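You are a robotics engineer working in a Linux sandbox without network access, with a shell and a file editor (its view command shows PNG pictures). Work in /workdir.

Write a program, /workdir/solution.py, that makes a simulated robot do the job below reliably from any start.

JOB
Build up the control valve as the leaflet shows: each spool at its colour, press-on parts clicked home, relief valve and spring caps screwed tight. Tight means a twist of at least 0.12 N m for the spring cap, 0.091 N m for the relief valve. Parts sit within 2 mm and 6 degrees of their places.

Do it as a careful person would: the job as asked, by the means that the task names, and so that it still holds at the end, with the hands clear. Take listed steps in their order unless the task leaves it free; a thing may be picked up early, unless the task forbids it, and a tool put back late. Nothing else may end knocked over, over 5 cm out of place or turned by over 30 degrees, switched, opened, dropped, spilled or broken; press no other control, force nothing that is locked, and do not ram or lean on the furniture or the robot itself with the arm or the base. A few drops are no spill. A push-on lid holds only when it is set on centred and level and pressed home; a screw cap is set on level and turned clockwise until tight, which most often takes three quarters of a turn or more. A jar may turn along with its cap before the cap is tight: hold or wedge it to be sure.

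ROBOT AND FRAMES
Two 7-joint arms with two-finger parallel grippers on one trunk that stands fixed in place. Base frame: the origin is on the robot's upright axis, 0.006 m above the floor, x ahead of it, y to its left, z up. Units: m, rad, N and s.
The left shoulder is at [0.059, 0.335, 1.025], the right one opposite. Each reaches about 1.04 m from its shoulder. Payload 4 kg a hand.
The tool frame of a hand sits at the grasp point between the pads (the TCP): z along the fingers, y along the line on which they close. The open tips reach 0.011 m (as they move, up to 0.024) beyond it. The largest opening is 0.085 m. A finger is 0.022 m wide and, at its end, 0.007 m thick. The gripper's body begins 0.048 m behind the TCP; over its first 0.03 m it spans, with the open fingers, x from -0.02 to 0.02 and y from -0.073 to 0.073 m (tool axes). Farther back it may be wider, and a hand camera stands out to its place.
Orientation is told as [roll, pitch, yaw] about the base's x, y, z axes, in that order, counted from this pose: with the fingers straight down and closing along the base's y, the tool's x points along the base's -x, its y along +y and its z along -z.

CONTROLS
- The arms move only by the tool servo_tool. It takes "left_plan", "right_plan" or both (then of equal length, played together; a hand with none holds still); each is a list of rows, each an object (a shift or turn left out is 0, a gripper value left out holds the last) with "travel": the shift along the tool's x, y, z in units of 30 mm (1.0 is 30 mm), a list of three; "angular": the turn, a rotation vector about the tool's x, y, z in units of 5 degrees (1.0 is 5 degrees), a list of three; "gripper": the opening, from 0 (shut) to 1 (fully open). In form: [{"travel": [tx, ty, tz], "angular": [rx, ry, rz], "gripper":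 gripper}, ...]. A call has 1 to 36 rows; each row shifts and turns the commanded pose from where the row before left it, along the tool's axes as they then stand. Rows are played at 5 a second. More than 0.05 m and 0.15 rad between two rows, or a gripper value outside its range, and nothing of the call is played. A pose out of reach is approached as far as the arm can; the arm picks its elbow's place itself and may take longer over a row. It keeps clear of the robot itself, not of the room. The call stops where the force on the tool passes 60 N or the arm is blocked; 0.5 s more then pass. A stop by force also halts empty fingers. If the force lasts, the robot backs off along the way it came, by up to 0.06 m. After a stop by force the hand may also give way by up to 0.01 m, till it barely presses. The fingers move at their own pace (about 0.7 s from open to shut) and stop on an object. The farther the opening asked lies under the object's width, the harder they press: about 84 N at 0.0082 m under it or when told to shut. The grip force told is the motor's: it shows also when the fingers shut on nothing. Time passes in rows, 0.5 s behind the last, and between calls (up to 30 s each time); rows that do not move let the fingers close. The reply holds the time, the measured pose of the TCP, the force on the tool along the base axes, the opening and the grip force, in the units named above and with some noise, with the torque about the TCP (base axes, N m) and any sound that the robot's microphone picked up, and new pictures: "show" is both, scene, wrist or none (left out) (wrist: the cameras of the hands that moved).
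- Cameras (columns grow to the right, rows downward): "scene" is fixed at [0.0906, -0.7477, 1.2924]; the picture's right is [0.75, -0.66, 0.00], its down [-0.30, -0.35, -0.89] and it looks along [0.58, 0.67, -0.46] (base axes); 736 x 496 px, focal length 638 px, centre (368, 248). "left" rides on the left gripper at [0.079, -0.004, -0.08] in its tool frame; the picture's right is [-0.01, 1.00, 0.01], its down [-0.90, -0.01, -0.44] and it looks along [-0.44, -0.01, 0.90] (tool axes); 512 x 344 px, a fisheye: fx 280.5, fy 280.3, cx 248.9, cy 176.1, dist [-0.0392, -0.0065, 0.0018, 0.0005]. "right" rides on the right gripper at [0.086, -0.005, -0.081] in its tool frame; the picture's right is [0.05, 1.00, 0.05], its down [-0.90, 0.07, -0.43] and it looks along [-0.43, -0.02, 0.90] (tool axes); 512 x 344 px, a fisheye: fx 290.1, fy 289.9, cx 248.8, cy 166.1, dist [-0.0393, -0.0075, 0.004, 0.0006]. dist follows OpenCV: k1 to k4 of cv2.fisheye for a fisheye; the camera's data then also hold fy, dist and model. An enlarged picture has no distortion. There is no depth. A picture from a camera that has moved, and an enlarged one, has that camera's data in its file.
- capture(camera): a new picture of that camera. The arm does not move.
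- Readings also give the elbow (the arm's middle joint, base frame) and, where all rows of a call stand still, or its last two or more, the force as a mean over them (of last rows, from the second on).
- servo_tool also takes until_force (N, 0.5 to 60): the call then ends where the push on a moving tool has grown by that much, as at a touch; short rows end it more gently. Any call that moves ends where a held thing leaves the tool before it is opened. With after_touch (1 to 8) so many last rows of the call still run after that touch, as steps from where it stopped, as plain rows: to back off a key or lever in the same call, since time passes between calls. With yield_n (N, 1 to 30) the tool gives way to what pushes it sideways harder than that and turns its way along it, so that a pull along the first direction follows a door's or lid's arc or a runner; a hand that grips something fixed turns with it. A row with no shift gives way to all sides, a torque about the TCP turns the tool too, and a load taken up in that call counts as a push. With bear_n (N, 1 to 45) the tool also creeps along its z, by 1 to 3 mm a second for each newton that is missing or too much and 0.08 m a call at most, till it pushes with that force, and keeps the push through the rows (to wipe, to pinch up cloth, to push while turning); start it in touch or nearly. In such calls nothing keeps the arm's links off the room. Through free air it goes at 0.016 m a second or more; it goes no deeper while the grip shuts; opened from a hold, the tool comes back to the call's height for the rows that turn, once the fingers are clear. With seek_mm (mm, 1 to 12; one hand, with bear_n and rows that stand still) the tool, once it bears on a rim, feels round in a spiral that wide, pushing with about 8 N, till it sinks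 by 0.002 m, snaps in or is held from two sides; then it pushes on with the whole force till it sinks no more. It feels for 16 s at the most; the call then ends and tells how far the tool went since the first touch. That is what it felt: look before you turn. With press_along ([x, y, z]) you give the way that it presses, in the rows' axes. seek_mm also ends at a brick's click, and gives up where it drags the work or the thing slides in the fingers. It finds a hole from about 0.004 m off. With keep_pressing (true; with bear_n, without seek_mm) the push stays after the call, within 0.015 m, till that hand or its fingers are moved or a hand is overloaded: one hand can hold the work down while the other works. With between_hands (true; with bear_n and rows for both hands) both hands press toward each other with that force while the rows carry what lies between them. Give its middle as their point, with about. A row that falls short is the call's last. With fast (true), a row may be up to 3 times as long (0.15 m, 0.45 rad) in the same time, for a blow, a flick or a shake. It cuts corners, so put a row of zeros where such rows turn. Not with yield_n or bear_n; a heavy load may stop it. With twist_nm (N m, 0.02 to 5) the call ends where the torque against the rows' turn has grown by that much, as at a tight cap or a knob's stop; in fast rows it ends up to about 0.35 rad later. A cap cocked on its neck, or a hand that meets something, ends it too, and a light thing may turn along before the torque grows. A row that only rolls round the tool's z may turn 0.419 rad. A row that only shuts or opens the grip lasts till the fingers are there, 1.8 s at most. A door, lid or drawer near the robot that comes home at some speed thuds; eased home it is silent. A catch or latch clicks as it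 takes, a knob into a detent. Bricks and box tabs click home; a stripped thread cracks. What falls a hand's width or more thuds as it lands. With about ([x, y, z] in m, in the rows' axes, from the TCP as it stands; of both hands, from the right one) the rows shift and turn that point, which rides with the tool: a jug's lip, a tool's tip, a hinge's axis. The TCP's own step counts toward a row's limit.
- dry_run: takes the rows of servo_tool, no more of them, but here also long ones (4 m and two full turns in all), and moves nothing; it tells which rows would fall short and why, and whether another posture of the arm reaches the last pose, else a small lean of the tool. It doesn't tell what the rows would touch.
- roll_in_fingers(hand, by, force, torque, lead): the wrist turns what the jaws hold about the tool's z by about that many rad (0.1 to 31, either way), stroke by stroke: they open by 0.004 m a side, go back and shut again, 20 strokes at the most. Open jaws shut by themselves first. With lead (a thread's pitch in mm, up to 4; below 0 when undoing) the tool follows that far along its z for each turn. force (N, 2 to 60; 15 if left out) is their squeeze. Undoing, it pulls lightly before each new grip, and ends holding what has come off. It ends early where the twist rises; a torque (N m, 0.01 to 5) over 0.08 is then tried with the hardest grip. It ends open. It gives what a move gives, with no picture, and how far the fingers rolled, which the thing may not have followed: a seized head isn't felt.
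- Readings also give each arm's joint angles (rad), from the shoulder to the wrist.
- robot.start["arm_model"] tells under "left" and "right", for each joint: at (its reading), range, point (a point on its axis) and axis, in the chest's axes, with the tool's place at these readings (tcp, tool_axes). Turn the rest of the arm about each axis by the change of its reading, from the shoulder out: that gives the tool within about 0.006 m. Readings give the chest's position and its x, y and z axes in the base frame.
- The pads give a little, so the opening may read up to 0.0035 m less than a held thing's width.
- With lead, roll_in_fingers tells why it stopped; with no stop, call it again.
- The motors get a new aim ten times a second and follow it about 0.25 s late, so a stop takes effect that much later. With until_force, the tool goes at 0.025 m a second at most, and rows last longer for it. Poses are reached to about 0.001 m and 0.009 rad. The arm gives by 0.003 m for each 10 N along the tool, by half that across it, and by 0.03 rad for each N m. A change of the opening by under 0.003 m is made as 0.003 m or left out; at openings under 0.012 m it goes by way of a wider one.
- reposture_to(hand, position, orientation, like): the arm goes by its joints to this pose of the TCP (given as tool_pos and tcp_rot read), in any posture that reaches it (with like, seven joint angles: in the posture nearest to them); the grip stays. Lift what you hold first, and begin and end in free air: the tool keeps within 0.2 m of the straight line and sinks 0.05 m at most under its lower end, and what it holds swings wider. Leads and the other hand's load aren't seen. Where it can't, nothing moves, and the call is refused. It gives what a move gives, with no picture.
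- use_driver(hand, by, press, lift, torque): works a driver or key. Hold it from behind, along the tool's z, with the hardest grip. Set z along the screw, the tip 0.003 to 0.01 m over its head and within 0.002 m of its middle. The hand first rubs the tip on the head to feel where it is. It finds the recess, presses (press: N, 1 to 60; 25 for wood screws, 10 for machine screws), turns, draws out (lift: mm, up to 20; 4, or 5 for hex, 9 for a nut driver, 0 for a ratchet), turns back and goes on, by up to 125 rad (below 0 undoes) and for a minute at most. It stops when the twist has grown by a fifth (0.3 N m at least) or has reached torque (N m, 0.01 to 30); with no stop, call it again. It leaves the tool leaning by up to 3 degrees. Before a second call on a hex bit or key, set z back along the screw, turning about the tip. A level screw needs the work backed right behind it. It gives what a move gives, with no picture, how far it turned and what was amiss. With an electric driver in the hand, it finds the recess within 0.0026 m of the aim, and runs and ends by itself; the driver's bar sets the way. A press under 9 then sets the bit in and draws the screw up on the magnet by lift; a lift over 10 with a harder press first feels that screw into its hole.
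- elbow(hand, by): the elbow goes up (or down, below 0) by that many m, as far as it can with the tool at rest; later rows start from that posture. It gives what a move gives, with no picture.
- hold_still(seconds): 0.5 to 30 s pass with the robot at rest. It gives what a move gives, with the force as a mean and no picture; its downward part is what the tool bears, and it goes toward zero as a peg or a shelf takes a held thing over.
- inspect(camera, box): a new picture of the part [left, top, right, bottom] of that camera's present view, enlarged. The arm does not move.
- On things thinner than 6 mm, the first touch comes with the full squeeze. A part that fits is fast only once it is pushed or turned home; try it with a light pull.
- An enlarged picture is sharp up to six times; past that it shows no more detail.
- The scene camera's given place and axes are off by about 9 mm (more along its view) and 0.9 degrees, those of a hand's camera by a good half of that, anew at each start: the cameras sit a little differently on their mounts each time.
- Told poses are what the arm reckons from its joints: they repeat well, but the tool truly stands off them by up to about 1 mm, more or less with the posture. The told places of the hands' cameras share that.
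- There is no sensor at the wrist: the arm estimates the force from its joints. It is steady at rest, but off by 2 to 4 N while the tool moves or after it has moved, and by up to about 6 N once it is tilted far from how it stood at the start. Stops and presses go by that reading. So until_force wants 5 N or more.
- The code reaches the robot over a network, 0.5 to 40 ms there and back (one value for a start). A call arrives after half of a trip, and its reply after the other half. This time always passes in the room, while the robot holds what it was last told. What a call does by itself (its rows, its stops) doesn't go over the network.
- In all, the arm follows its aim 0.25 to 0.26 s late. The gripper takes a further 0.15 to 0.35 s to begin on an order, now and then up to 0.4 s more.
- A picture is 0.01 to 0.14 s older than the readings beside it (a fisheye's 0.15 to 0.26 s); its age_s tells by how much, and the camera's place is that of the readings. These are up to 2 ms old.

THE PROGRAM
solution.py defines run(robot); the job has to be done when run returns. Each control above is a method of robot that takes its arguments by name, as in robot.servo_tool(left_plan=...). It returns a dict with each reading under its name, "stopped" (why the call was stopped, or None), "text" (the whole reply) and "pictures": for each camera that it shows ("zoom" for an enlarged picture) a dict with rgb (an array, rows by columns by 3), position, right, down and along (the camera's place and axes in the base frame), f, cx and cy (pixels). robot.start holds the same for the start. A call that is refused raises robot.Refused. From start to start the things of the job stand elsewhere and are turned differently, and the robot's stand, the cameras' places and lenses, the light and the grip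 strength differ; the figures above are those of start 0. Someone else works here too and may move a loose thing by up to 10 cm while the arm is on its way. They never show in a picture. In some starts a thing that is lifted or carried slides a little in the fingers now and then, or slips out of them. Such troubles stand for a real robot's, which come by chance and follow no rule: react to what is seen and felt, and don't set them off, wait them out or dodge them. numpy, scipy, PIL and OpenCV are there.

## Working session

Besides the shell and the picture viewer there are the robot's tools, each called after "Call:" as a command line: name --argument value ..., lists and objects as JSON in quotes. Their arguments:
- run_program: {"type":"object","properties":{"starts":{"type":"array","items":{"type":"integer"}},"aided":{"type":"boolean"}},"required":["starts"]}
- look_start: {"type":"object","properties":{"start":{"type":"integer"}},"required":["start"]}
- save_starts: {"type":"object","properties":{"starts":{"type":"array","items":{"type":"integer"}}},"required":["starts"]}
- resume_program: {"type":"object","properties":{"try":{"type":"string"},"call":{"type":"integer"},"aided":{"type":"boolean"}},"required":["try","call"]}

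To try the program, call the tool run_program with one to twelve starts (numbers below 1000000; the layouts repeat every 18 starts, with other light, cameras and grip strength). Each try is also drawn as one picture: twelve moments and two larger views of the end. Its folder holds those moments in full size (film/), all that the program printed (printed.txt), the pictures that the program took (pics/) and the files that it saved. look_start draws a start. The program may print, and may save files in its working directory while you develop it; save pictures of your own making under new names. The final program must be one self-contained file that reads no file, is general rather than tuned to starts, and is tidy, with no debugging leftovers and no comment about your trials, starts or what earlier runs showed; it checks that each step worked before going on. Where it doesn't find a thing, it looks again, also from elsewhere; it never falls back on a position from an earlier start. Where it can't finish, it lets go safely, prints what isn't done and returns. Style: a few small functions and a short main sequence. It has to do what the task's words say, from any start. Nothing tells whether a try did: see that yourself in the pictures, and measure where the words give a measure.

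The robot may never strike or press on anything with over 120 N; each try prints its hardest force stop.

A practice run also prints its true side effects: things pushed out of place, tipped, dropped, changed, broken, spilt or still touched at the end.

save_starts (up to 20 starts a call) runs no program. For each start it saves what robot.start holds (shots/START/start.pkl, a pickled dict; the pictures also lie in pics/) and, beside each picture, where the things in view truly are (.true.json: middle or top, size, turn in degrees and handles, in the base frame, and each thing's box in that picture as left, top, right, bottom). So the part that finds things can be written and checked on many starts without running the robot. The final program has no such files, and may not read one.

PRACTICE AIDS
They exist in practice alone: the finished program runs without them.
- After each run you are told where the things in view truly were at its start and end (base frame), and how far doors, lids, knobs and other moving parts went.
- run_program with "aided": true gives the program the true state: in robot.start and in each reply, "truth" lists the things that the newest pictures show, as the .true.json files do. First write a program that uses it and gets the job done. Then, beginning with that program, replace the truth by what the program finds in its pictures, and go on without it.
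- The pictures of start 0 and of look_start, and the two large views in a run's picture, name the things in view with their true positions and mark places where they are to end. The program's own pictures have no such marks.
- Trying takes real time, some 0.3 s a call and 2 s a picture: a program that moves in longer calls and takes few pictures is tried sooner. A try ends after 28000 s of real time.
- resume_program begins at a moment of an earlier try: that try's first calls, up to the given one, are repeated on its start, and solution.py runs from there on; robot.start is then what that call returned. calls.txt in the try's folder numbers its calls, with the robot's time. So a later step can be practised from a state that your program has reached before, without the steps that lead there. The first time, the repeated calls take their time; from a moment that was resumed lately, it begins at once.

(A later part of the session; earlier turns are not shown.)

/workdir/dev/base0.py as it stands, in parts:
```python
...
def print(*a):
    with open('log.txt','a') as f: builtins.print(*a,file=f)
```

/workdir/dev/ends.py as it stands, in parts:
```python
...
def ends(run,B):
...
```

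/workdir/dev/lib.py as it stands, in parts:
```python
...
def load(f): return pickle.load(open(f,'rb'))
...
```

```bash
cd /workdir && cp tmp/final_v063.py solution.py; for s in 164 166; do d=$(ls -td runs/*_start$s | head -1); echo $d; grep -E "=====|TROUBLE|NOTE|VERIFY|END|felt|set down" $d/log.txt | cut -c1-140; done
```

```text
runs/068_start164
#36 99s ===== port plug
#64 180s set down 1.6 True
#71 192s felt 0.4 clicked True
#71 192s ===== port plug
#81 218s set down 1.1 True
#89 232s felt 0.2 clicked True
#89 232s ===== relief valve
#101 260s set down 1.2 True
#145 390s felt -0.3 clicked True
#145 390s ===== tamper cap
#155 409s set down -0.1 True
#164 425s felt -0.6 clicked True
#164 425s ===== seal
#176 453s set down -2.8 True
#183 465s felt 0.0 clicked True
#183 465s ===== seal
#195 493s set down -2.8 True
#204 509s felt -0.6 clicked True
#204 509s ===== seal
#216 539s set down -2.9 True
#224 553s felt -0.2 clicked True
#233 561s VERIFY 0.8 0.8 -0.2 0.3 0.0 0.0 0.0 -19.6! -19.6! -19.6! -124.6! -124.6! -124.6! -151.4! -151.4! -151.4! 999.0! 999.0! 999.0!
runs/068_start166
#36 82s ===== port plug
#64 160s set down -0.1 True
#71 171s felt -0.1 clicked True
#71 171s ===== port plug
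#81 196s set down -0.3 True
#89 209s felt 0.1 clicked True
#89 209s ===== relief valve
#101 238s set down 0.4 True
#144 357s felt -0.3 clicked True
#144 357s ===== tamper cap
#154 380s set down 0.4 True
#161 392s felt -0.2 clicked True
#161 392s ===== seal
#173 421s set down -2.5 True
#181 434s felt -0.1 clicked True
#181 434s ===== seal
#193 466s set down -2.2 True
#201 479s felt -0.2 clicked True
#201 479s ===== seal
#213 507s set down -2.3 True
#222 523s felt -0.5 clicked True
#231 530s VERIFY 0.8 0.8 0.1 0.3 -0.0 -0.0 -0.0 -20.5! -20.5! -20.5! -130.9! -130.9! -130.9! -158.6! -158.6! -158.6! 999.0! 999.0! 999.0!
```

```bash
cd /workdir && cmp solution.py tmp/final_v063.py && echo same && wc -l solution.py && python3 -m py_compile solution.py && grep -n "open(\|truth\|imwrite\|pickle" solution.py; sed -n 1,80p solution.py; tail -80 solution.py
```

```text
same
1537 solution.py
"""Builds up the control valve in the leaflet's order.

The hand cameras map the bench and are calibrated on the valve body. Each part is then
looked at from close by, picked up, fitted by feel and checked.
Lengths of parts are told in mm for a kit of size 1; the kit's true size is measured.
"""
import contextlib
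import functools
import itertools
from dataclasses import dataclass, replace

import cv2
import numpy as np
from scipy import ndimage
from scipy.optimize import least_squares
from scipy.spatial.transform import Rotation

UP = np.array([0.0, 0.0, 1.0])
DOWN = np.diag([-1.0, 1.0, -1.0])
TURN = 2 * np.pi
CELL = 0.002


class Trouble(Exception):
    """A step did not go as it should."""


def heading(angle):
    return np.array([np.cos(angle), np.sin(angle), 0.0])


CIRCLE = np.array([heading(angle) for angle in np.arange(40) * TURN / 40])


def unit(v):
    return v / np.linalg.norm(v)


def wrap(angle):
    return (angle + np.pi) % TURN - np.pi


def tilted(yaw, tilt=0.0):
    """A hand's angles: its yaw and a level rotation vector, here one about the closing line."""
    return np.array([yaw, -tilt * np.sin(yaw), tilt * np.cos(yaw)])


def attitude(angles):
    """The tool's axes at these angles."""
    return cv2.Rodrigues(np.r_[angles[1:], 0])[0] @ cv2.Rodrigues(angles[0] * UP)[0] @ DOWN


# ---------------------------------------------------------------- pictures

class View:
    """An enlarged picture of a hand camera; `mount` corrects the camera's told place."""

    def __init__(self, picture, mount, fingers):
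        self.rgb = picture["rgb"]
        self.told_place = np.array(picture["position"])
        self.told_axes = np.array([picture["right"], picture["down"], picture["along"]])
        self.lens = np.array([[picture["f"], 0, picture["cx"] - 0.5],
                              [0, picture["f"], picture["cy"] - 0.5], [0, 0, 1]])
        self.slopes = {}
        self.correct(mount)
        self.free = ~self.cover(fingers)

    def correct(self, mount):
        self.place = self.told_place + mount[:3] @ self.told_axes
        self.matrix = self.lens @ Rotation.from_rotvec(mount[3:]).as_matrix() @ self.told_axes
        return self

    def pixels(self, points):
        seen = (points - self.place) @ self.matrix.T
        return seen[..., :2] / np.maximum(seen[..., 2:], 1e-3)

    def cover(self, solids):
        """The pixels that convex solids, each given by its corners, fill."""
        return filled(self.rgb.shape[:2], [self.pixels(solid) for solid in solids])

                self.pinch(seat)
        raise Trouble("it is not home")

    def note_fitted(self, resting):
        """Notes the parts that are done, and the seat, if any, in which a part rests unfastened."""
        body, self.seated = self.bench.body, bool(resting)
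        self.bench.fitted = [seat.part(body, seat.home) for seat in self.done]
        self.bench.fitted += [resting.part(body, resting.rest)] if resting else []

    def occupied(self, seat):
        """Feels whether a part rests in the seat: by its width where the spool stands out of it, else by its top."""
        if seat.kind is SPRING:
            return self.pinch(seat)
        return -0.0008 < self.feel(seat) < (seat.rest - seat.home) * self.bench.mm + 0.004

    def take_stock(self, seat):
        """Maps the bench, presses home what came loose, and feels whether a missing part has got into its seat."""
        self.withdraw()
        self.survey()
        under = [other for other in self.done if (other.where == seat.where).all()]
        if not self.seated and under and self.clicks() < 0:
            self.feel(under[-1])
        if not self.seated and sum(map(seat.suits, self.bench.loose)) < sum(map(seat.suits, self.seats)):
            if self.occupied(seat):
                self.note_fitted(seat)

    def fit_next(self):
        """Fits the leaflet's next part; after any mishap the bench is mapped anew and it is tried again."""
        seat = self.seats[0]
        for hand in self.hands:
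            hand.clicks = hand.setbacks = 0
        for attempt in range(8):
            try:
                if attempt or not self.surveys:
                    self.take_stock(seat)
                if seat.kind is SPOOL:
                    self.make_room()
                if attempt in (2, 4, 6) and not self.seated:
                    self.set_free(list(filter(seat.suits, self.bench.loose)))
                for _ in range(5):
                    if not self.seated:
                        self.bring(seat)
                if self.seated:
                    self.fasten(seat)
                    self.done.append(self.seats.pop(0))
                    return self.note_fitted(None)
            except Trouble as trouble:
                print(f"{seat}: {trouble}")
        raise Trouble(f"the {seat} could not be fitted")

    def withdraw(self):
        """Puts back what is still in the fingers and takes the hand away."""
        if self.hand and self.hand.load:
            self.relay(self.origin)
        self.park()

    def finish(self):
        """Gets the hands clear; what cannot be put back is set down below the hand."""
        for last in (False, False, True):
            with contextlib.suppress(Trouble):
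                if last and self.hand.load:
                    self.hand.lower(np.r_[self.hand.place[:2], self.bench.table])
                    self.release(self.origin)
                return self.withdraw()


def run(robot):
    hands = [Hand(robot, side) for side in ("right", "left")]
    fitter = None
    try:
        for hand in hands:
            hand.unfold()
        fitter = Fitter(hands)
        while fitter.seats:
            fitter.fit_next()
        print("The valve is built up.")
    except Trouble as trouble:
        print(f"Stopped: {trouble}. Not done: {', '.join(map(str, fitter.seats)) if fitter else 'all of it'}.")
    if fitter:
        fitter.finish()
```

Call:
run_program --starts '[172,173,174,175,176,177]'

```text
start 172: the program ran to its end; ended at 1594 s after 633 calls; force stops 0; side effects: none; picture: runs/069_start172/film.png
truly, at the start (base frame, m): blue-collared spool middle [0.648, 0.285, 0.814], turned -102.0 degrees; centring spring middle [0.356, 0.316, 0.758], turned -112.0 degrees; yellow-collared spool middle [0.605, 0.372, 0.814], turned -161.0 degrees; centring spring middle [0.491, -0.276, 0.758], turned -57.0 degrees; red-collared spool middle [0.626, 0.329, 0.814], turned 89.0 degrees; centring spring middle [0.498, -0.411, 0.758], turned -92.0 degrees; port plug middle [0.465, 0.107, 0.757], turned -106.0 degrees; port plug middle [0.472, -0.088, 0.757], turned -72.0 degrees; relief valve middle [0.669, 0.241, 0.818], turned -124.0 degrees; tamper cap middle [0.408, 0.185, 0.756], turned 153.0 degrees; spool seal middle [0.349, 0.167, 0.751], turned 40.0 degrees; spool seal middle [0.731, -0.335, 0.751], turned -62.0 degrees; spool seal middle [0.798, -0.318, 0.751], turned 174.0 degrees;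 spring retainer middle [0.45, 0.226, 0.752], turned -78.0 degrees; spring retainer middle [0.675, -0.017, 0.752], turned 0.0 degrees; spring retainer middle [0.41, 0.066, 0.752], turned 135.0 degrees
truly, at the end (base frame, m): blue-collared spool middle [0.568, -0.008, 0.832], turned -100.0 degrees; centring spring middle [0.568, -0.008, 0.876], turned -98.0 degrees; yellow-collared spool middle [0.578, -0.063, 0.832], turned -162.0 degrees; centring spring middle [0.588, -0.118, 0.876], turned -56.0 degrees; red-collared spool middle [0.588, -0.118, 0.832], turned 104.0 degrees; centring spring middle [0.578, -0.063, 0.876], turned -99.0 degrees; port plug middle [0.552, -0.096, 0.851], turned 163.0 degrees; port plug middle [0.532, 0.014, 0.851], turned -117.0 degrees; relief valve middle [0.558, 0.048, 0.846], turned 148.0 degrees; tamper cap middle [0.558, 0.048, 0.871], turned 168.0 degrees; spool seal middle [0.589, -0.118, 0.853], turned -48.0 degrees; spool seal middle [0.578, -0.063, 0.853], turned -47.0 degrees; spool seal middle [0.568, -0.007, 0.853], turned -110.0 degrees; spring retainer middle [0.578, -0.063, 0.895], turned -78.0 degrees; spring retainer middle [0.568, -0.008, 0.895], turned 0.0 degrees; spring retainer middle [0.588, -0.118, 0.895], turned 135.0 degrees
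seal: the fingers did not close on it
seal: no hand can take it there
blue spool: it slipped out of the fingers
The valve is built up.

start 173: the program ran to its end; ended at 1437 s after 568 calls; force stops 0; side effects: none; picture: runs/069_start173/film.png
truly, at the start (base frame, m): blue-collared spool middle [0.57, 0.28, 0.808], turned 55.0 degrees; centring spring middle [0.661, 0.36, 0.747], turned 167.0 degrees; yellow-collared spool middle [0.574, 0.333, 0.808], turned 103.0 degrees; centring spring middle [0.572, -0.259, 0.747], turned 89.0 degrees; red-collared spool middle [0.565, 0.227, 0.808], turned 164.0 degrees; centring spring middle [0.677, -0.167, 0.747], turned -162.0 degrees; port plug middle [0.558, -0.445, 0.746], turned -163.0 degrees; port plug middle [0.679, 0.039, 0.746], turned -41.0 degrees; relief valve middle [0.56, 0.174, 0.812], turned -76.0 degrees; tamper cap middle [0.712, -0.149, 0.744], turned 47.0 degrees; spool seal middle [0.436, 0.109, 0.739], turned -83.0 degrees; spool seal middle [0.572, -0.296, 0.739], turned 46.0 degrees; spool seal middle [0.414, 0.234, 0.739], turned 156.0 degrees; spring retainer middle [0.505, -0.034, 0.74], turned -120.0 degrees; spring retainer middle [0.57, -0.397, 0.74], turned 88.0 degrees; spring retainer middle [0.703, -0.038, 0.74], turned -140.0 degrees
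truly, at the end (base frame, m): blue-collared spool middle [0.614, -0.033, 0.828], turned 55.0 degrees; centring spring middle [0.621, -0.093, 0.876], turned 169.0 degrees; yellow-collared spool middle [0.621, -0.094, 0.828], turned 118.0 degrees; centring spring middle [0.627, -0.155, 0.876], turned 59.0 degrees; red-collared spool middle [0.627, -0.155, 0.828], turned 164.0 degrees; port plug middle [0.589, -0.128, 0.849], turned 152.0 degrees; port plug middle [0.576, -0.006, 0.849], turned -56.0 degrees; relief valve middle [0.608, 0.029, 0.843], turned -106.0 degrees; spool seal middle [0.621, -0.094, 0.851], turned -61.0 degrees; spool seal middle [0.627, -0.155, 0.851], turned 77.0 degrees; spool seal middle [0.614, -0.033, 0.851], turned 172.0 degrees; spring retainer middle [0.621, -0.094, 0.896], turned -165.0 degrees; spring retainer middle [0.627, -0.155, 0.896], turned 116.0 degrees; spring cap middle [0.627, -0.155, 0.878], turned 132.0 degrees; spring cap middle [0.614, -0.033, 0.878], turned -83.0 degrees; spring cap middle [0.621, -0.094, 0.878], turned 144.0 degrees
seal: it slipped out of the fingers
spring cap: it slipped out of the fingers
The valve is built up.

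start 174: the program ran to its end; ended at 1321 s after 529 calls; force stops 0; side effects: none; picture: runs/069_start174/film.png
truly, at the start (base frame, m): red-collared spool middle [0.673, 0.342, 0.802], turned -54.0 degrees; centring spring middle [0.608, -0.213, 0.747], turned -101.0 degrees; yellow-collared spool middle [0.676, 0.294, 0.802], turned 87.0 degrees; centring spring middle [0.558, -0.34, 0.747], turned 80.0 degrees; blue-collared spool middle [0.679, 0.246, 0.802], turned 112.0 degrees; centring spring middle [0.579, -0.417, 0.747], turned -22.0 degrees; port plug middle [0.508, 0.065, 0.746], turned -37.0 degrees; port plug middle [0.631, -0.254, 0.746], turned 115.0 degrees; relief valve middle [0.682, 0.198, 0.806], turned -7.0 degrees; tamper cap middle [0.426, 0.232, 0.744], turned 13.0 degrees; spool seal middle [0.669, -0.437, 0.74], turned 71.0 degrees; spool seal middle [0.508, -0.012, 0.74], turned 90.0 degrees; spool seal middle [0.504, 0.199, 0.74], turned -51.0 degrees; spring retainer middle [0.705, -0.282, 0.74], turned 146.0 degrees; spring retainer middle [0.567, 0.149, 0.74], turned 75.0 degrees; spring retainer middle [0.578, -0.375, 0.74], turned 29.0 degrees
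truly, at the end (base frame, m): red-collared spool middle [0.658, -0.014, 0.82], turned -57.0 degrees; centring spring middle [0.683, -0.123, 0.864], turned -115.0 degrees; yellow-collared spool middle [0.671, -0.068, 0.82], turned 86.0 degrees; centring spring middle [0.658, -0.014, 0.864], turned 133.0 degrees; blue-collared spool middle [0.683, -0.123, 0.82], turned 127.0 degrees; centring spring middle [0.671, -0.068, 0.864], turned -57.0 degrees; port plug middle [0.646, -0.103, 0.839], turned -111.0 degrees; port plug middle [0.621, 0.006, 0.839], turned 115.0 degrees; relief valve middle [0.645, 0.041, 0.834], turned 135.0 degrees; tamper cap middle [0.645, 0.041, 0.859], turned 13.0 degrees; spool seal middle [0.671, -0.068, 0.841], turned 88.0 degrees; spool seal middle [0.684, -0.123, 0.841], turned 0.0 degrees; spool seal middle [0.658, -0.014, 0.841], turned 0.0 degrees; spring retainer middle [0.671, -0.068, 0.882], turned 130.0 degrees; spring retainer middle [0.658, -0.014, 0.882], turned 104.0 degrees; spring retainer middle [0.683, -0.123, 0.882], turned 28.0 degrees
red spool: it slipped out of the fingers
The valve is built up.

start 175: the program ran to its end; ended at 1331 s after 547 calls; force stops 0; side effects: none; picture: runs/069_start175/film.png
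truly, at the start (base frame, m): blue-collared spool middle [0.472, 0.23, 0.813], turned 50.0 degrees; centring spring middle [0.39, 0.253, 0.754], turned -99.0 degrees; yellow-collared spool middle [0.476, 0.281, 0.813], turned -172.0 degrees; centring spring middle [0.467, -0.317, 0.754], turned -65.0 degrees; red-collared spool middle [0.481, 0.333, 0.813], turned -105.0 degrees; centring spring middle [0.517, -0.284, 0.754], turned 114.0 degrees; port plug middle [0.475, -0.25, 0.752], turned 86.0 degrees; port plug middle [0.369, -0.072, 0.752], turned -87.0 degrees; relief valve middle [0.467, 0.178, 0.817], turned -7.0 degrees; tamper cap middle [0.422, 0.085, 0.751], turned -78.0 degrees; spool seal middle [0.709, 0.358, 0.745], turned 83.0 degrees; spool seal middle [0.407, -0.139, 0.745], turned 103.0 degrees; spool seal middle [0.408, -0.435, 0.745], turned -11.0 degrees; spring retainer middle [0.671, -0.222, 0.747], turned -144.0 degrees; spring retainer middle [0.407, 0.042, 0.747], turned 87.0 degrees; spring retainer middle [0.53, -0.539, 0.747], turned 84.0 degrees
truly, at the end (base frame, m): blue-collared spool middle [0.559, -0.057, 0.833], turned 50.0 degrees; centring spring middle [0.559, -0.057, 0.879], turned -99.0 degrees; yellow-collared spool middle [0.563, -0.117, 0.833], turned -172.0 degrees; centring spring middle [0.566, -0.176, 0.879], turned -66.0 degrees; red-collared spool middle [0.566, -0.176, 0.833], turned -90.0 degrees; centring spring middle [0.562, -0.116, 0.879], turned 114.0 degrees; port plug middle [0.53, -0.148, 0.854], turned 11.0 degrees; port plug middle [0.523, -0.029, 0.853], turned -57.0 degrees; relief valve middle [0.556, 0.003, 0.847], turned -94.0 degrees; tamper cap middle [0.556, 0.003, 0.874], turned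 -78.0 degrees; spool seal middle [0.566, -0.177, 0.854], turned 120.0 degrees; spool seal middle [0.563, -0.117, 0.854], turned -14.0 degrees; spring retainer middle [0.563, -0.117, 0.899], turned -144.0 degrees; spring retainer middle [0.566, -0.176, 0.899], turned 86.0 degrees; spring retainer middle [0.559, -0.057, 0.899], turned 84.0 degrees; spring cap middle [0.563, -0.117, 0.881], turned -158.0 degrees
tamper cap: the fingers did not close on it
The valve is built up.

start 176: the program ran to its end; ended at 1428 s after 583 calls; force stops 0; side effects: none; picture: runs/069_start176/film.png
truly, at the start (base frame, m): blue-collared spool middle [0.647, 0.198, 0.801], turned 76.0 degrees; centring spring middle [0.426, -0.354, 0.746], turned 31.0 degrees; yellow-collared spool middle [0.649, 0.15, 0.801], turned -156.0 degrees; centring spring middle [0.458, -0.229, 0.746], turned 173.0 degrees; red-collared spool middle [0.65, 0.102, 0.801], turned 53.0 degrees; centring spring middle [0.422, -0.094, 0.746], turned -134.0 degrees; port plug middle [0.48, -0.018, 0.745], turned -97.0 degrees; port plug middle [0.479, -0.338, 0.745], turned -33.0 degrees; relief valve middle [0.651, 0.054, 0.805], turned 99.0 degrees; tamper cap middle [0.438, -0.443, 0.743], turned -29.0 degrees; spool seal middle [0.444, 0.251, 0.738], turned -158.0 degrees; spool seal middle [0.539, -0.474, 0.738], turned 173.0 degrees; spool seal middle [0.485, -0.179, 0.738], turned -104.0 degrees; spring retainer middle [0.533, 0.057, 0.739], turned -64.0 degrees; spring retainer middle [0.643, -0.501, 0.739], turned -126.0 degrees; spring retainer middle [0.415, -0.035, 0.739], turned -59.0 degrees
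truly, at the end (base frame, m): blue-collared spool middle [0.581, -0.133, 0.819], turned 76.0 degrees; centring spring middle [0.583, -0.245, 0.862], turned 32.0 degrees; yellow-collared spool middle [0.582, -0.189, 0.819], turned -141.0 degrees; centring spring middle [0.581, -0.189, 0.862], turned 173.0 degrees; red-collared spool middle [0.583, -0.245, 0.819], turned 53.0 degrees; centring spring middle [0.581, -0.134, 0.862], turned -70.0 degrees; port plug middle [0.551, -0.218, 0.838], turned 159.0 degrees; port plug middle [0.548, -0.107, 0.838], turned -63.0 degrees; relief valve middle [0.579, -0.078, 0.832], turned 42.0 degrees; tamper cap middle [0.579, -0.078, 0.857], turned -29.0 degrees; spool seal middle [0.582, -0.189, 0.839], turned -158.0 degrees; spool seal middle [0.583, -0.245, 0.839], turned 114.0 degrees; spool seal middle [0.581, -0.134, 0.839], turned -15.0 degrees; spring retainer middle [0.583, -0.245, 0.88], turned -79.0 degrees; spring retainer middle [0.581, -0.133, 0.88], turned -125.0 degrees; spring retainer middle [0.582, -0.189, 0.88], turned -59.0 degrees
spring: it slipped out of the fingers
The valve is built up.

start 177: the program ran to its end; ended at 1393 s after 562 calls; force stops 0; side effects: none; picture: runs/069_start177/film.png
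truly, at the start (base frame, m): blue-collared spool middle [0.645, 0.214, 0.807], turned 112.0 degrees; centring spring middle [0.621, -0.408, 0.749], turned 69.0 degrees; yellow-collared spool middle [0.645, 0.163, 0.807], turned 64.0 degrees; centring spring middle [0.571, 0.007, 0.749], turned -125.0 degrees; red-collared spool middle [0.645, 0.113, 0.807], turned -24.0 degrees; centring spring middle [0.655, -0.031, 0.749], turned 31.0 degrees; port plug middle [0.542, -0.053, 0.747], turned 39.0 degrees; port plug middle [0.487, -0.342, 0.747], turned 164.0 degrees; relief valve middle [0.644, 0.062, 0.811], turned 13.0 degrees; tamper cap middle [0.564, -0.425, 0.746], turned -10.0 degrees; spool seal middle [0.753, -0.26, 0.741], turned -62.0 degrees; spool seal middle [0.502, -0.49, 0.741], turned -83.0 degrees; spool seal middle [0.51, -0.288, 0.741], turned -124.0 degrees; spring retainer middle [0.616, -0.348, 0.742], turned 86.0 degrees; spring retainer middle [0.466, 0.028, 0.742], turned 158.0 degrees; spring cap middle [0.695, -0.28, 0.754], turned -84.0 degrees
truly, at the end (base frame, m): blue-collared spool middle [0.617, -0.123, 0.826], turned 128.0 degrees; centring spring middle [0.629, -0.24, 0.872], turned 70.0 degrees; yellow-collared spool middle [0.623, -0.181, 0.826], turned 64.0 degrees; centring spring middle [0.623, -0.181, 0.872], turned -140.0 degrees; red-collared spool middle [0.629, -0.24, 0.826], turned -24.0 degrees; centring spring middle [0.617, -0.123, 0.872], turned -30.0 degrees; port plug middle [0.58, -0.097, 0.846], turned -36.0 degrees; port plug middle [0.592, -0.214, 0.846], turned 110.0 degrees; relief valve middle [0.61, -0.064, 0.84], turned -31.0 degrees; tamper cap middle [0.61, -0.064, 0.867], turned -10.0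 degrees; spool seal middle [0.617, -0.123, 0.847], turned -110.0 degrees; spool seal middle [0.629, -0.24, 0.847], turned -111.0 degrees; spool seal middle [0.623, -0.181, 0.847], turned -81.0 degrees; spring retainer middle [0.629, -0.24, 0.891], turned 88.0 degrees; spring retainer middle [0.623, -0.181, 0.891], turned 157.0 degrees; spring cap middle [0.629, -0.24, 0.874], turned -133.0 degrees
port plug: the fingers did not close on it
The valve is built up.
```

```bash
cd /workdir && cat dev/ends.py && ls -d */ && ls -t tries 2>/dev/null | head
```

```text
import glob,json,cv2,numpy as np,sys
def ends(run,B):
    ims=[]
    for s,(x,y,z,txt) in B.items():
        d=f'/workdir/runs/{run}_start{s}'; P=np.array([x,y,z])
        def crop(c,im,half,k0=1,off=(0,0),size=(300,260)):
            v=P-c['position']; zz=v@c['along']; u=(c['cx']+c['f']*(v@c['right'])/zz)*k0+off[0]; w=(c['cy']+c['f']*(v@c['down'])/zz)*k0+off[1]; k=size[0]/2/(c['f']*half/zz*k0)
            return cv2.warpAffine(im,np.array([[k,0,size[0]/2-k*u],[0,k,size[1]/2-k*w]]),size,flags=cv2.INTER_CUBIC)
        sc=sorted(glob.glob(d+'/pics/*scene.json')) or ['/workdir/start0/pics/000_scene.json']
        a=crop(json.load(open(sc[0])),cv2.imread(sorted(glob.glob(d+'/film/11_*'))[0]),0.16,400/496,(23,0))
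        f=sorted(glob.glob(d+'/pics/*zoom.json'))[0]; b=crop(json.load(open(f)),cv2.imread(f[:-4]+'png'),0.12,size=(220,260))
        im=np.hstack([a,b]); cv2.putText(im,f'{s} spools from relief end: {txt}',(4,14),0,0.5,(255,255,0),1); ims.append(im)
    while len(ims)%3: ims.append(ims[0]*0)
    cv2.imwrite('/workdir/tmp/m.png',np.vstack([np.hstack(ims[i:i+3]) for i in range(0,len(ims),3)]))
__pycache__/
dev/
pics/
runs/
shots/
src/
src_v026/
src_v032/
src_v036/
src_v041/
src_v043/
src_v046/
src_v063/
start0/
tmp/
```

```bash
cd /workdir/dev && python3 -c "
from ends import ends
ends('069',{172:(0.578,-0.063,0.85,'B Y R'),173:(0.621,-0.094,0.85,'B Y R'),174:(0.671,-0.068,0.84,'R Y B'),175:(0.563,-0.117,0.853,'B Y R'),176:(0.582,-0.189,0.838,'B Y R'),177:(0.623,-0.181,0.846,'B Y R')})
" && cd .. && cmp solution.py tmp/final_v063.py && echo same; grep -c slipped runs/06[379]_start*/printed.txt | grep -v ':0'; echo; grep -l "did not close" runs/06[379]_start*/printed.txt | wc -l; grep -h "" runs/06[379]_start*/printed.txt | sed 's/^[^:]*: //' | sort | uniq -c
```

```text
same
runs/063_start151/printed.txt:3
runs/063_start159/printed.txt:1
runs/067_start166/printed.txt:1
runs/069_start172/printed.txt:1
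runs/069_start173/printed.txt:2
runs/069_start174/printed.txt:1
runs/069_start176/printed.txt:1

13
     30 The valve is built up.
      1 it came loose in the fingers
      1 it does not show on the bench
      1 it is no longer where it was
      3 it is not home
     10 it slipped out of the fingers
      1 no hand can take it there
      4 something is in the way on the bench
     13 the fingers did not close on it
```

View /workdir/tmp/m.png

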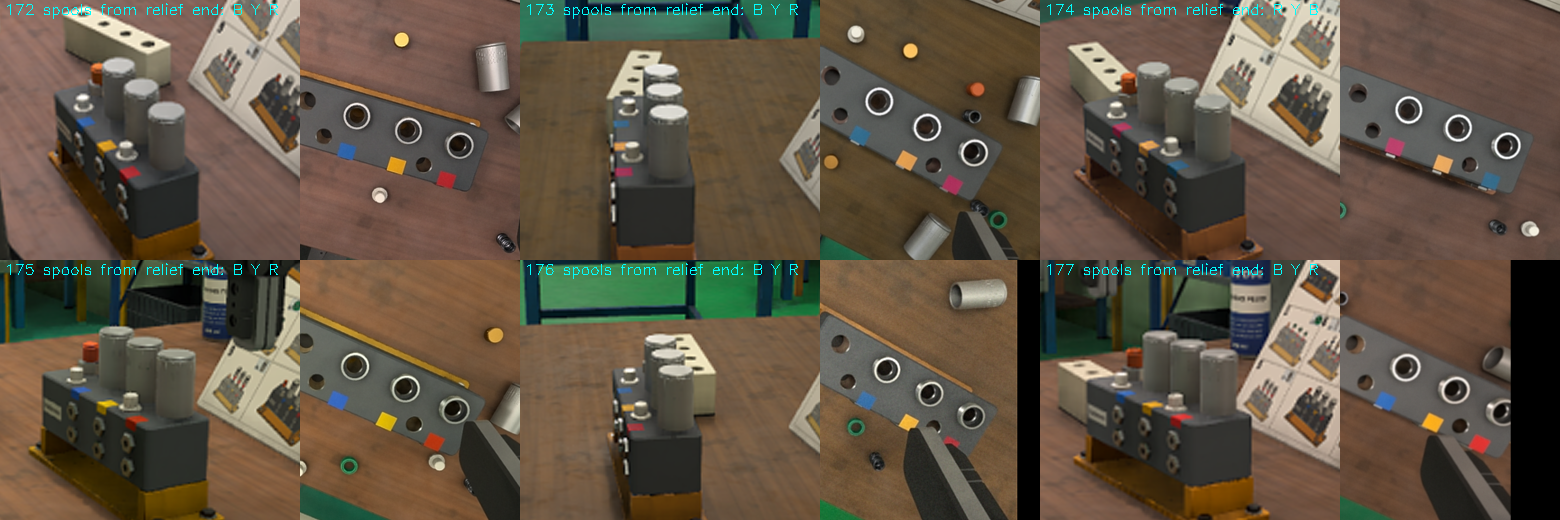

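```bash
cd /workdir && grep -H "came loose" runs/06[379]_start*/printed.txt; python3 - <<'E'
import glob,json,cv2,numpy as np
rows=[]
for s,P in ((173,(0.611,-0.005,0.865)),(175,(0.558,-0.035,0.865))):
    P=np.array(P); ims=[]
    for f in sorted(glob.glob(f'runs/069_start{s}/pics/*zoom.json')):
        c=json.load(open(f)); v=P-np.array(c['position']); z=v@c['along']
        if z<0.05: continue
        im=cv2.imread(f[:-4]+'png')
        if im is None: continue
        u=c['cx']+c['f']*(v@c['right'])/z; w=c['cy']+c['f']*(v@c['down'])/z
        if not(20<u<im.shape[1]-20 and 20<w<im.shape[0]-20): continue
        k=110/(c['f']*0.08/z)
        o=cv2.warpAffine(im,np.array([[k,0,110-k*u],[0,k,110-k*w]]),(220,220),flags=cv2.INTER_CUBIC)
        cv2.putText(o,f'{s} '+f.split('/')[-1][:4],(3,13),0,0.45,(255,255,0),1); ims.append(o)
    print(s,len(ims))
    idx=np.linspace(0,len(ims)-1,14).round().astype(int)
    ims=[ims[i] for i in idx]
    rows+= [np.hstack(ims[:7]),np.hstack(ims[7:])]
cv2.imwrite('tmp/m2.png',np.vstack(rows))
E
```

```text
runs/063_start151/printed.txt:blue spool: it came loose in the fingers
173 22
175 18
```

View /workdir/tmp/m2.png

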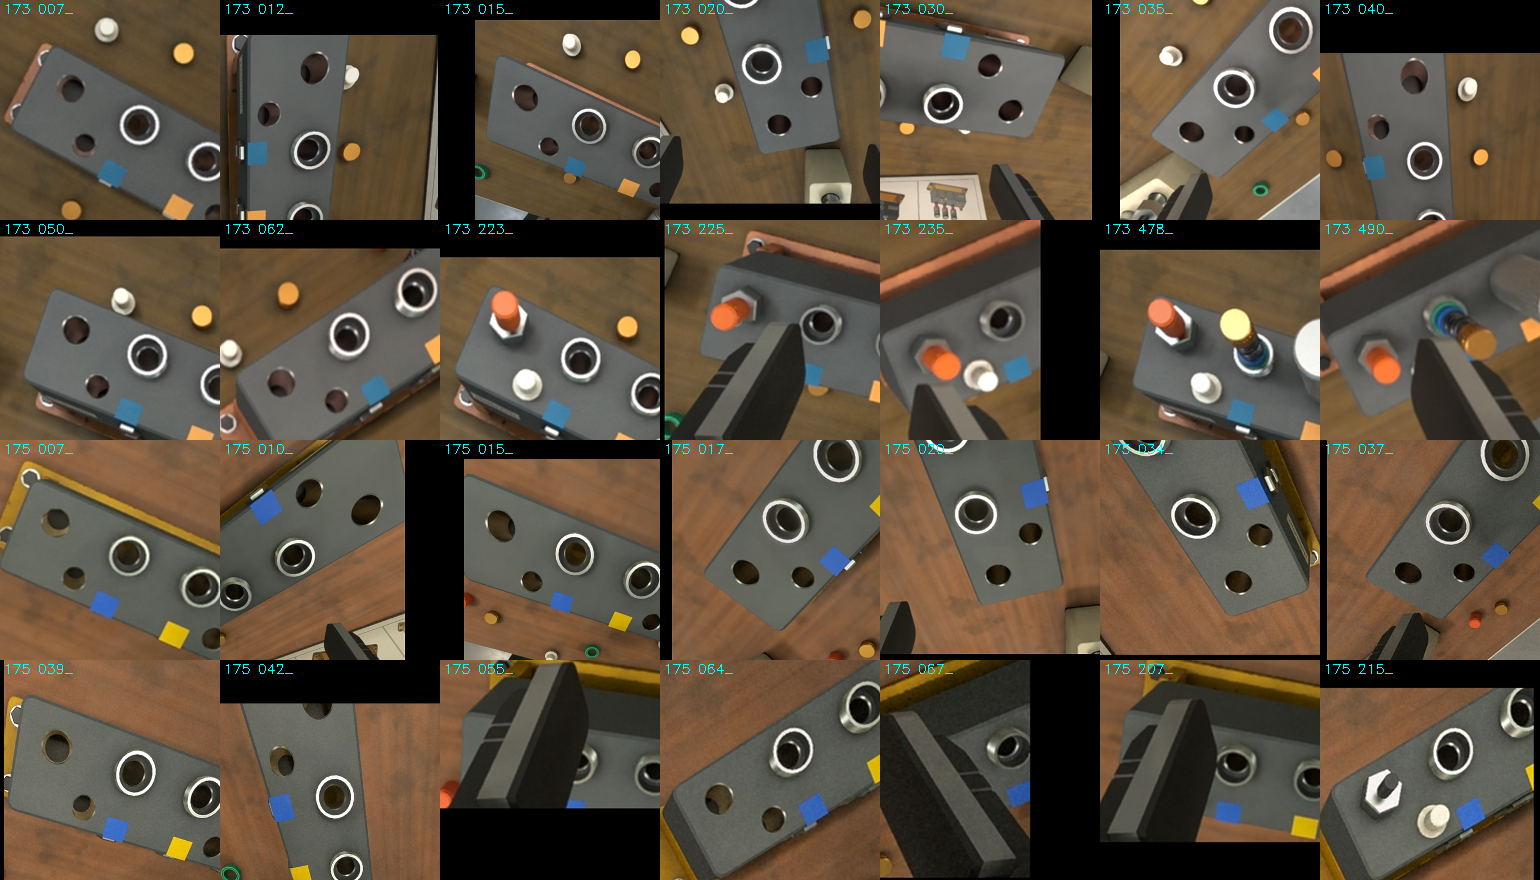

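```bash
cd /workdir && ls runs/069_start175 runs/069_start175/film; sed -n 225,300p runs/069_start175/calls.txt | cut -c1-170; grep -n "def fasten" -A32 solution.py
```

```text
runs/069_start175:
calls.txt
film
film.png
pics
printed.txt
solution.py

runs/069_start175/film:
00_0s.png
01_37s.png
02_84s.png
03_135s.png
04_193s.png
05_304s.png
06_427s.png
07_668s.png
08_782s.png
09_926s.png
10_1140s.png
11_1331s.png
225 506.5 s servo_tool
226 507.8 s servo_tool
227 509.5 s servo_tool
228 510.6 s servo_tool
229 512.7 s servo_tool
230 514.0 s servo_tool
231 515.6 s servo_tool
232 517.7 s servo_tool
233 519.9 s servo_tool
234 520.6 s servo_tool
235 525.9 s servo_tool
236 527.2 s servo_tool
237 532.0 s servo_tool
238 533.3 s servo_tool
239 533.3 s inspect
240 536.5 s servo_tool
241 538.5 s servo_tool
242 539.6 s servo_tool
243 544.0 s servo_tool
244 545.5 s servo_tool
245 546.9 s servo_tool
246 548.7 s servo_tool
247 549.8 s servo_tool
248 551.9 s servo_tool
249 553.2 s servo_tool
250 555.0 s servo_tool
251 557.1 s servo_tool
252 559.2 s servo_tool
253 560.0 s servo_tool
254 568.8 s servo_tool
255 570.1 s servo_tool
256 570.1 s inspect
257 573.0 s servo_tool
258 574.9 s servo_tool
259 576.2 s servo_tool
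260 581.3 s servo_tool
261 582.8 s servo_tool
262 584.1 s servo_tool
263 589.6 s servo_tool
264 590.7 s servo_tool
265 599.8 s servo_tool
266 601.1 s servo_tool
267 601.2 s inspect
268 604.1 s servo_tool
269 606.2 s servo_tool
270 607.5 s servo_tool
271 612.0 s servo_tool
272 613.5 s servo_tool
273 614.8 s servo_tool
274 620.2 s servo_tool
275 621.3 s servo_tool
276 629.4 s servo_tool
277 630.8 s servo_tool
278 630.8 s inspect
279 633.6 s servo_tool
280 635.8 s servo_tool
281 636.9 s servo_tool
282 640.6 s servo_tool
283 642.2 s servo_tool
284 643.5 s servo_tool
285 649.0 s servo_tool
286 650.1 s servo_tool
287 658.2 s servo_tool
288 660.2 s servo_tool
289 664.0 s servo_tool
290 665.3 s servo_tool
291 665.3 s inspect
292 668.2 s servo_tool
293 670.4 s servo_tool
294 671.9 s servo_tool
295 676.0 s servo_tool
296 678.1 s servo_tool
297 679.4 s servo_tool
298 682.3 s servo_tool
299 683.4 s servo_tool
300 689.2 s servo_tool
1446:    def fasten(self, seat):
1447-        """Screws or presses the part home, and does so again if it stands proud or has not clicked."""
1448-        for leeway in (0.001, 0.0015, 0.002):
1449-            if seat.twist:
1450-                self.screw(seat)
1451-            proud = self.feel(seat, seat.clicks) if seat.clicks or seat.twist or self.clicks() < 0 else 0
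1452-            if abs(proud) < leeway and self.clicks() >= seat.clicks:
1453-                return
1454-            if proud < -0.003:
1455-                self.note_fitted(None)
1456-                raise Trouble("it is not in its seat")
1457-            if seat.clicks and proud > 0.002:
1458-                self.pinch(seat)
1459-        raise Trouble("it is not home")
1460-
1461-    def note_fitted(self, resting):
1462-        """Notes the parts that are done, and the seat, if any, in which a part rests unfastened."""
1463-        body, self.seated = self.bench.body, bool(resting)
1464-        self.bench.fitted = [seat.part(body, seat.home) for seat in self.done]
1465-        self.bench.fitted += [resting.part(body, resting.rest)] if resting else []
1466-
1467-    def occupied(self, seat):
1468-        """Feels whether a part rests in the seat: by its width where the spool stands out of it, else by its top."""
1469-        if seat.kind is SPRING:
1470-            return self.pinch(seat)
1471-        return -0.0008 < self.feel(seat) < (seat.rest - seat.home) * self.bench.mm + 0.004
1472-
1473-    def take_stock(self, seat):
1474-        """Maps the bench, presses home what came loose, and feels whether a missing part has got into its seat."""
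1475-        self.withdraw()
1476-        self.survey()
1477-        under = [other for other in self.done if (other.where == seat.where).all()]
1478-        if not self.seated and under and self.clicks() < 0:
```

View /workdir/runs/069_start175/film.png

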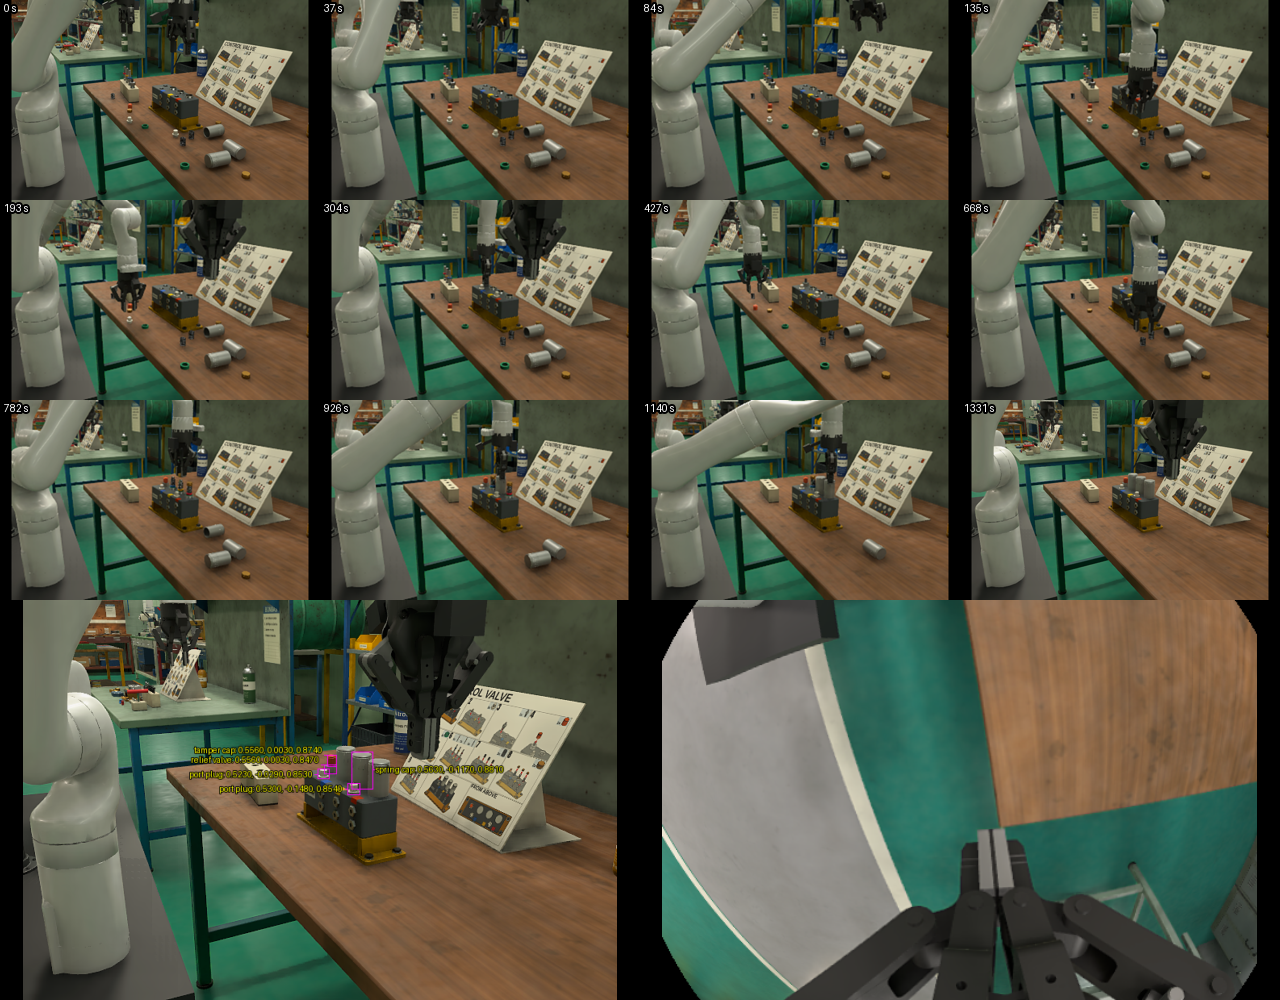

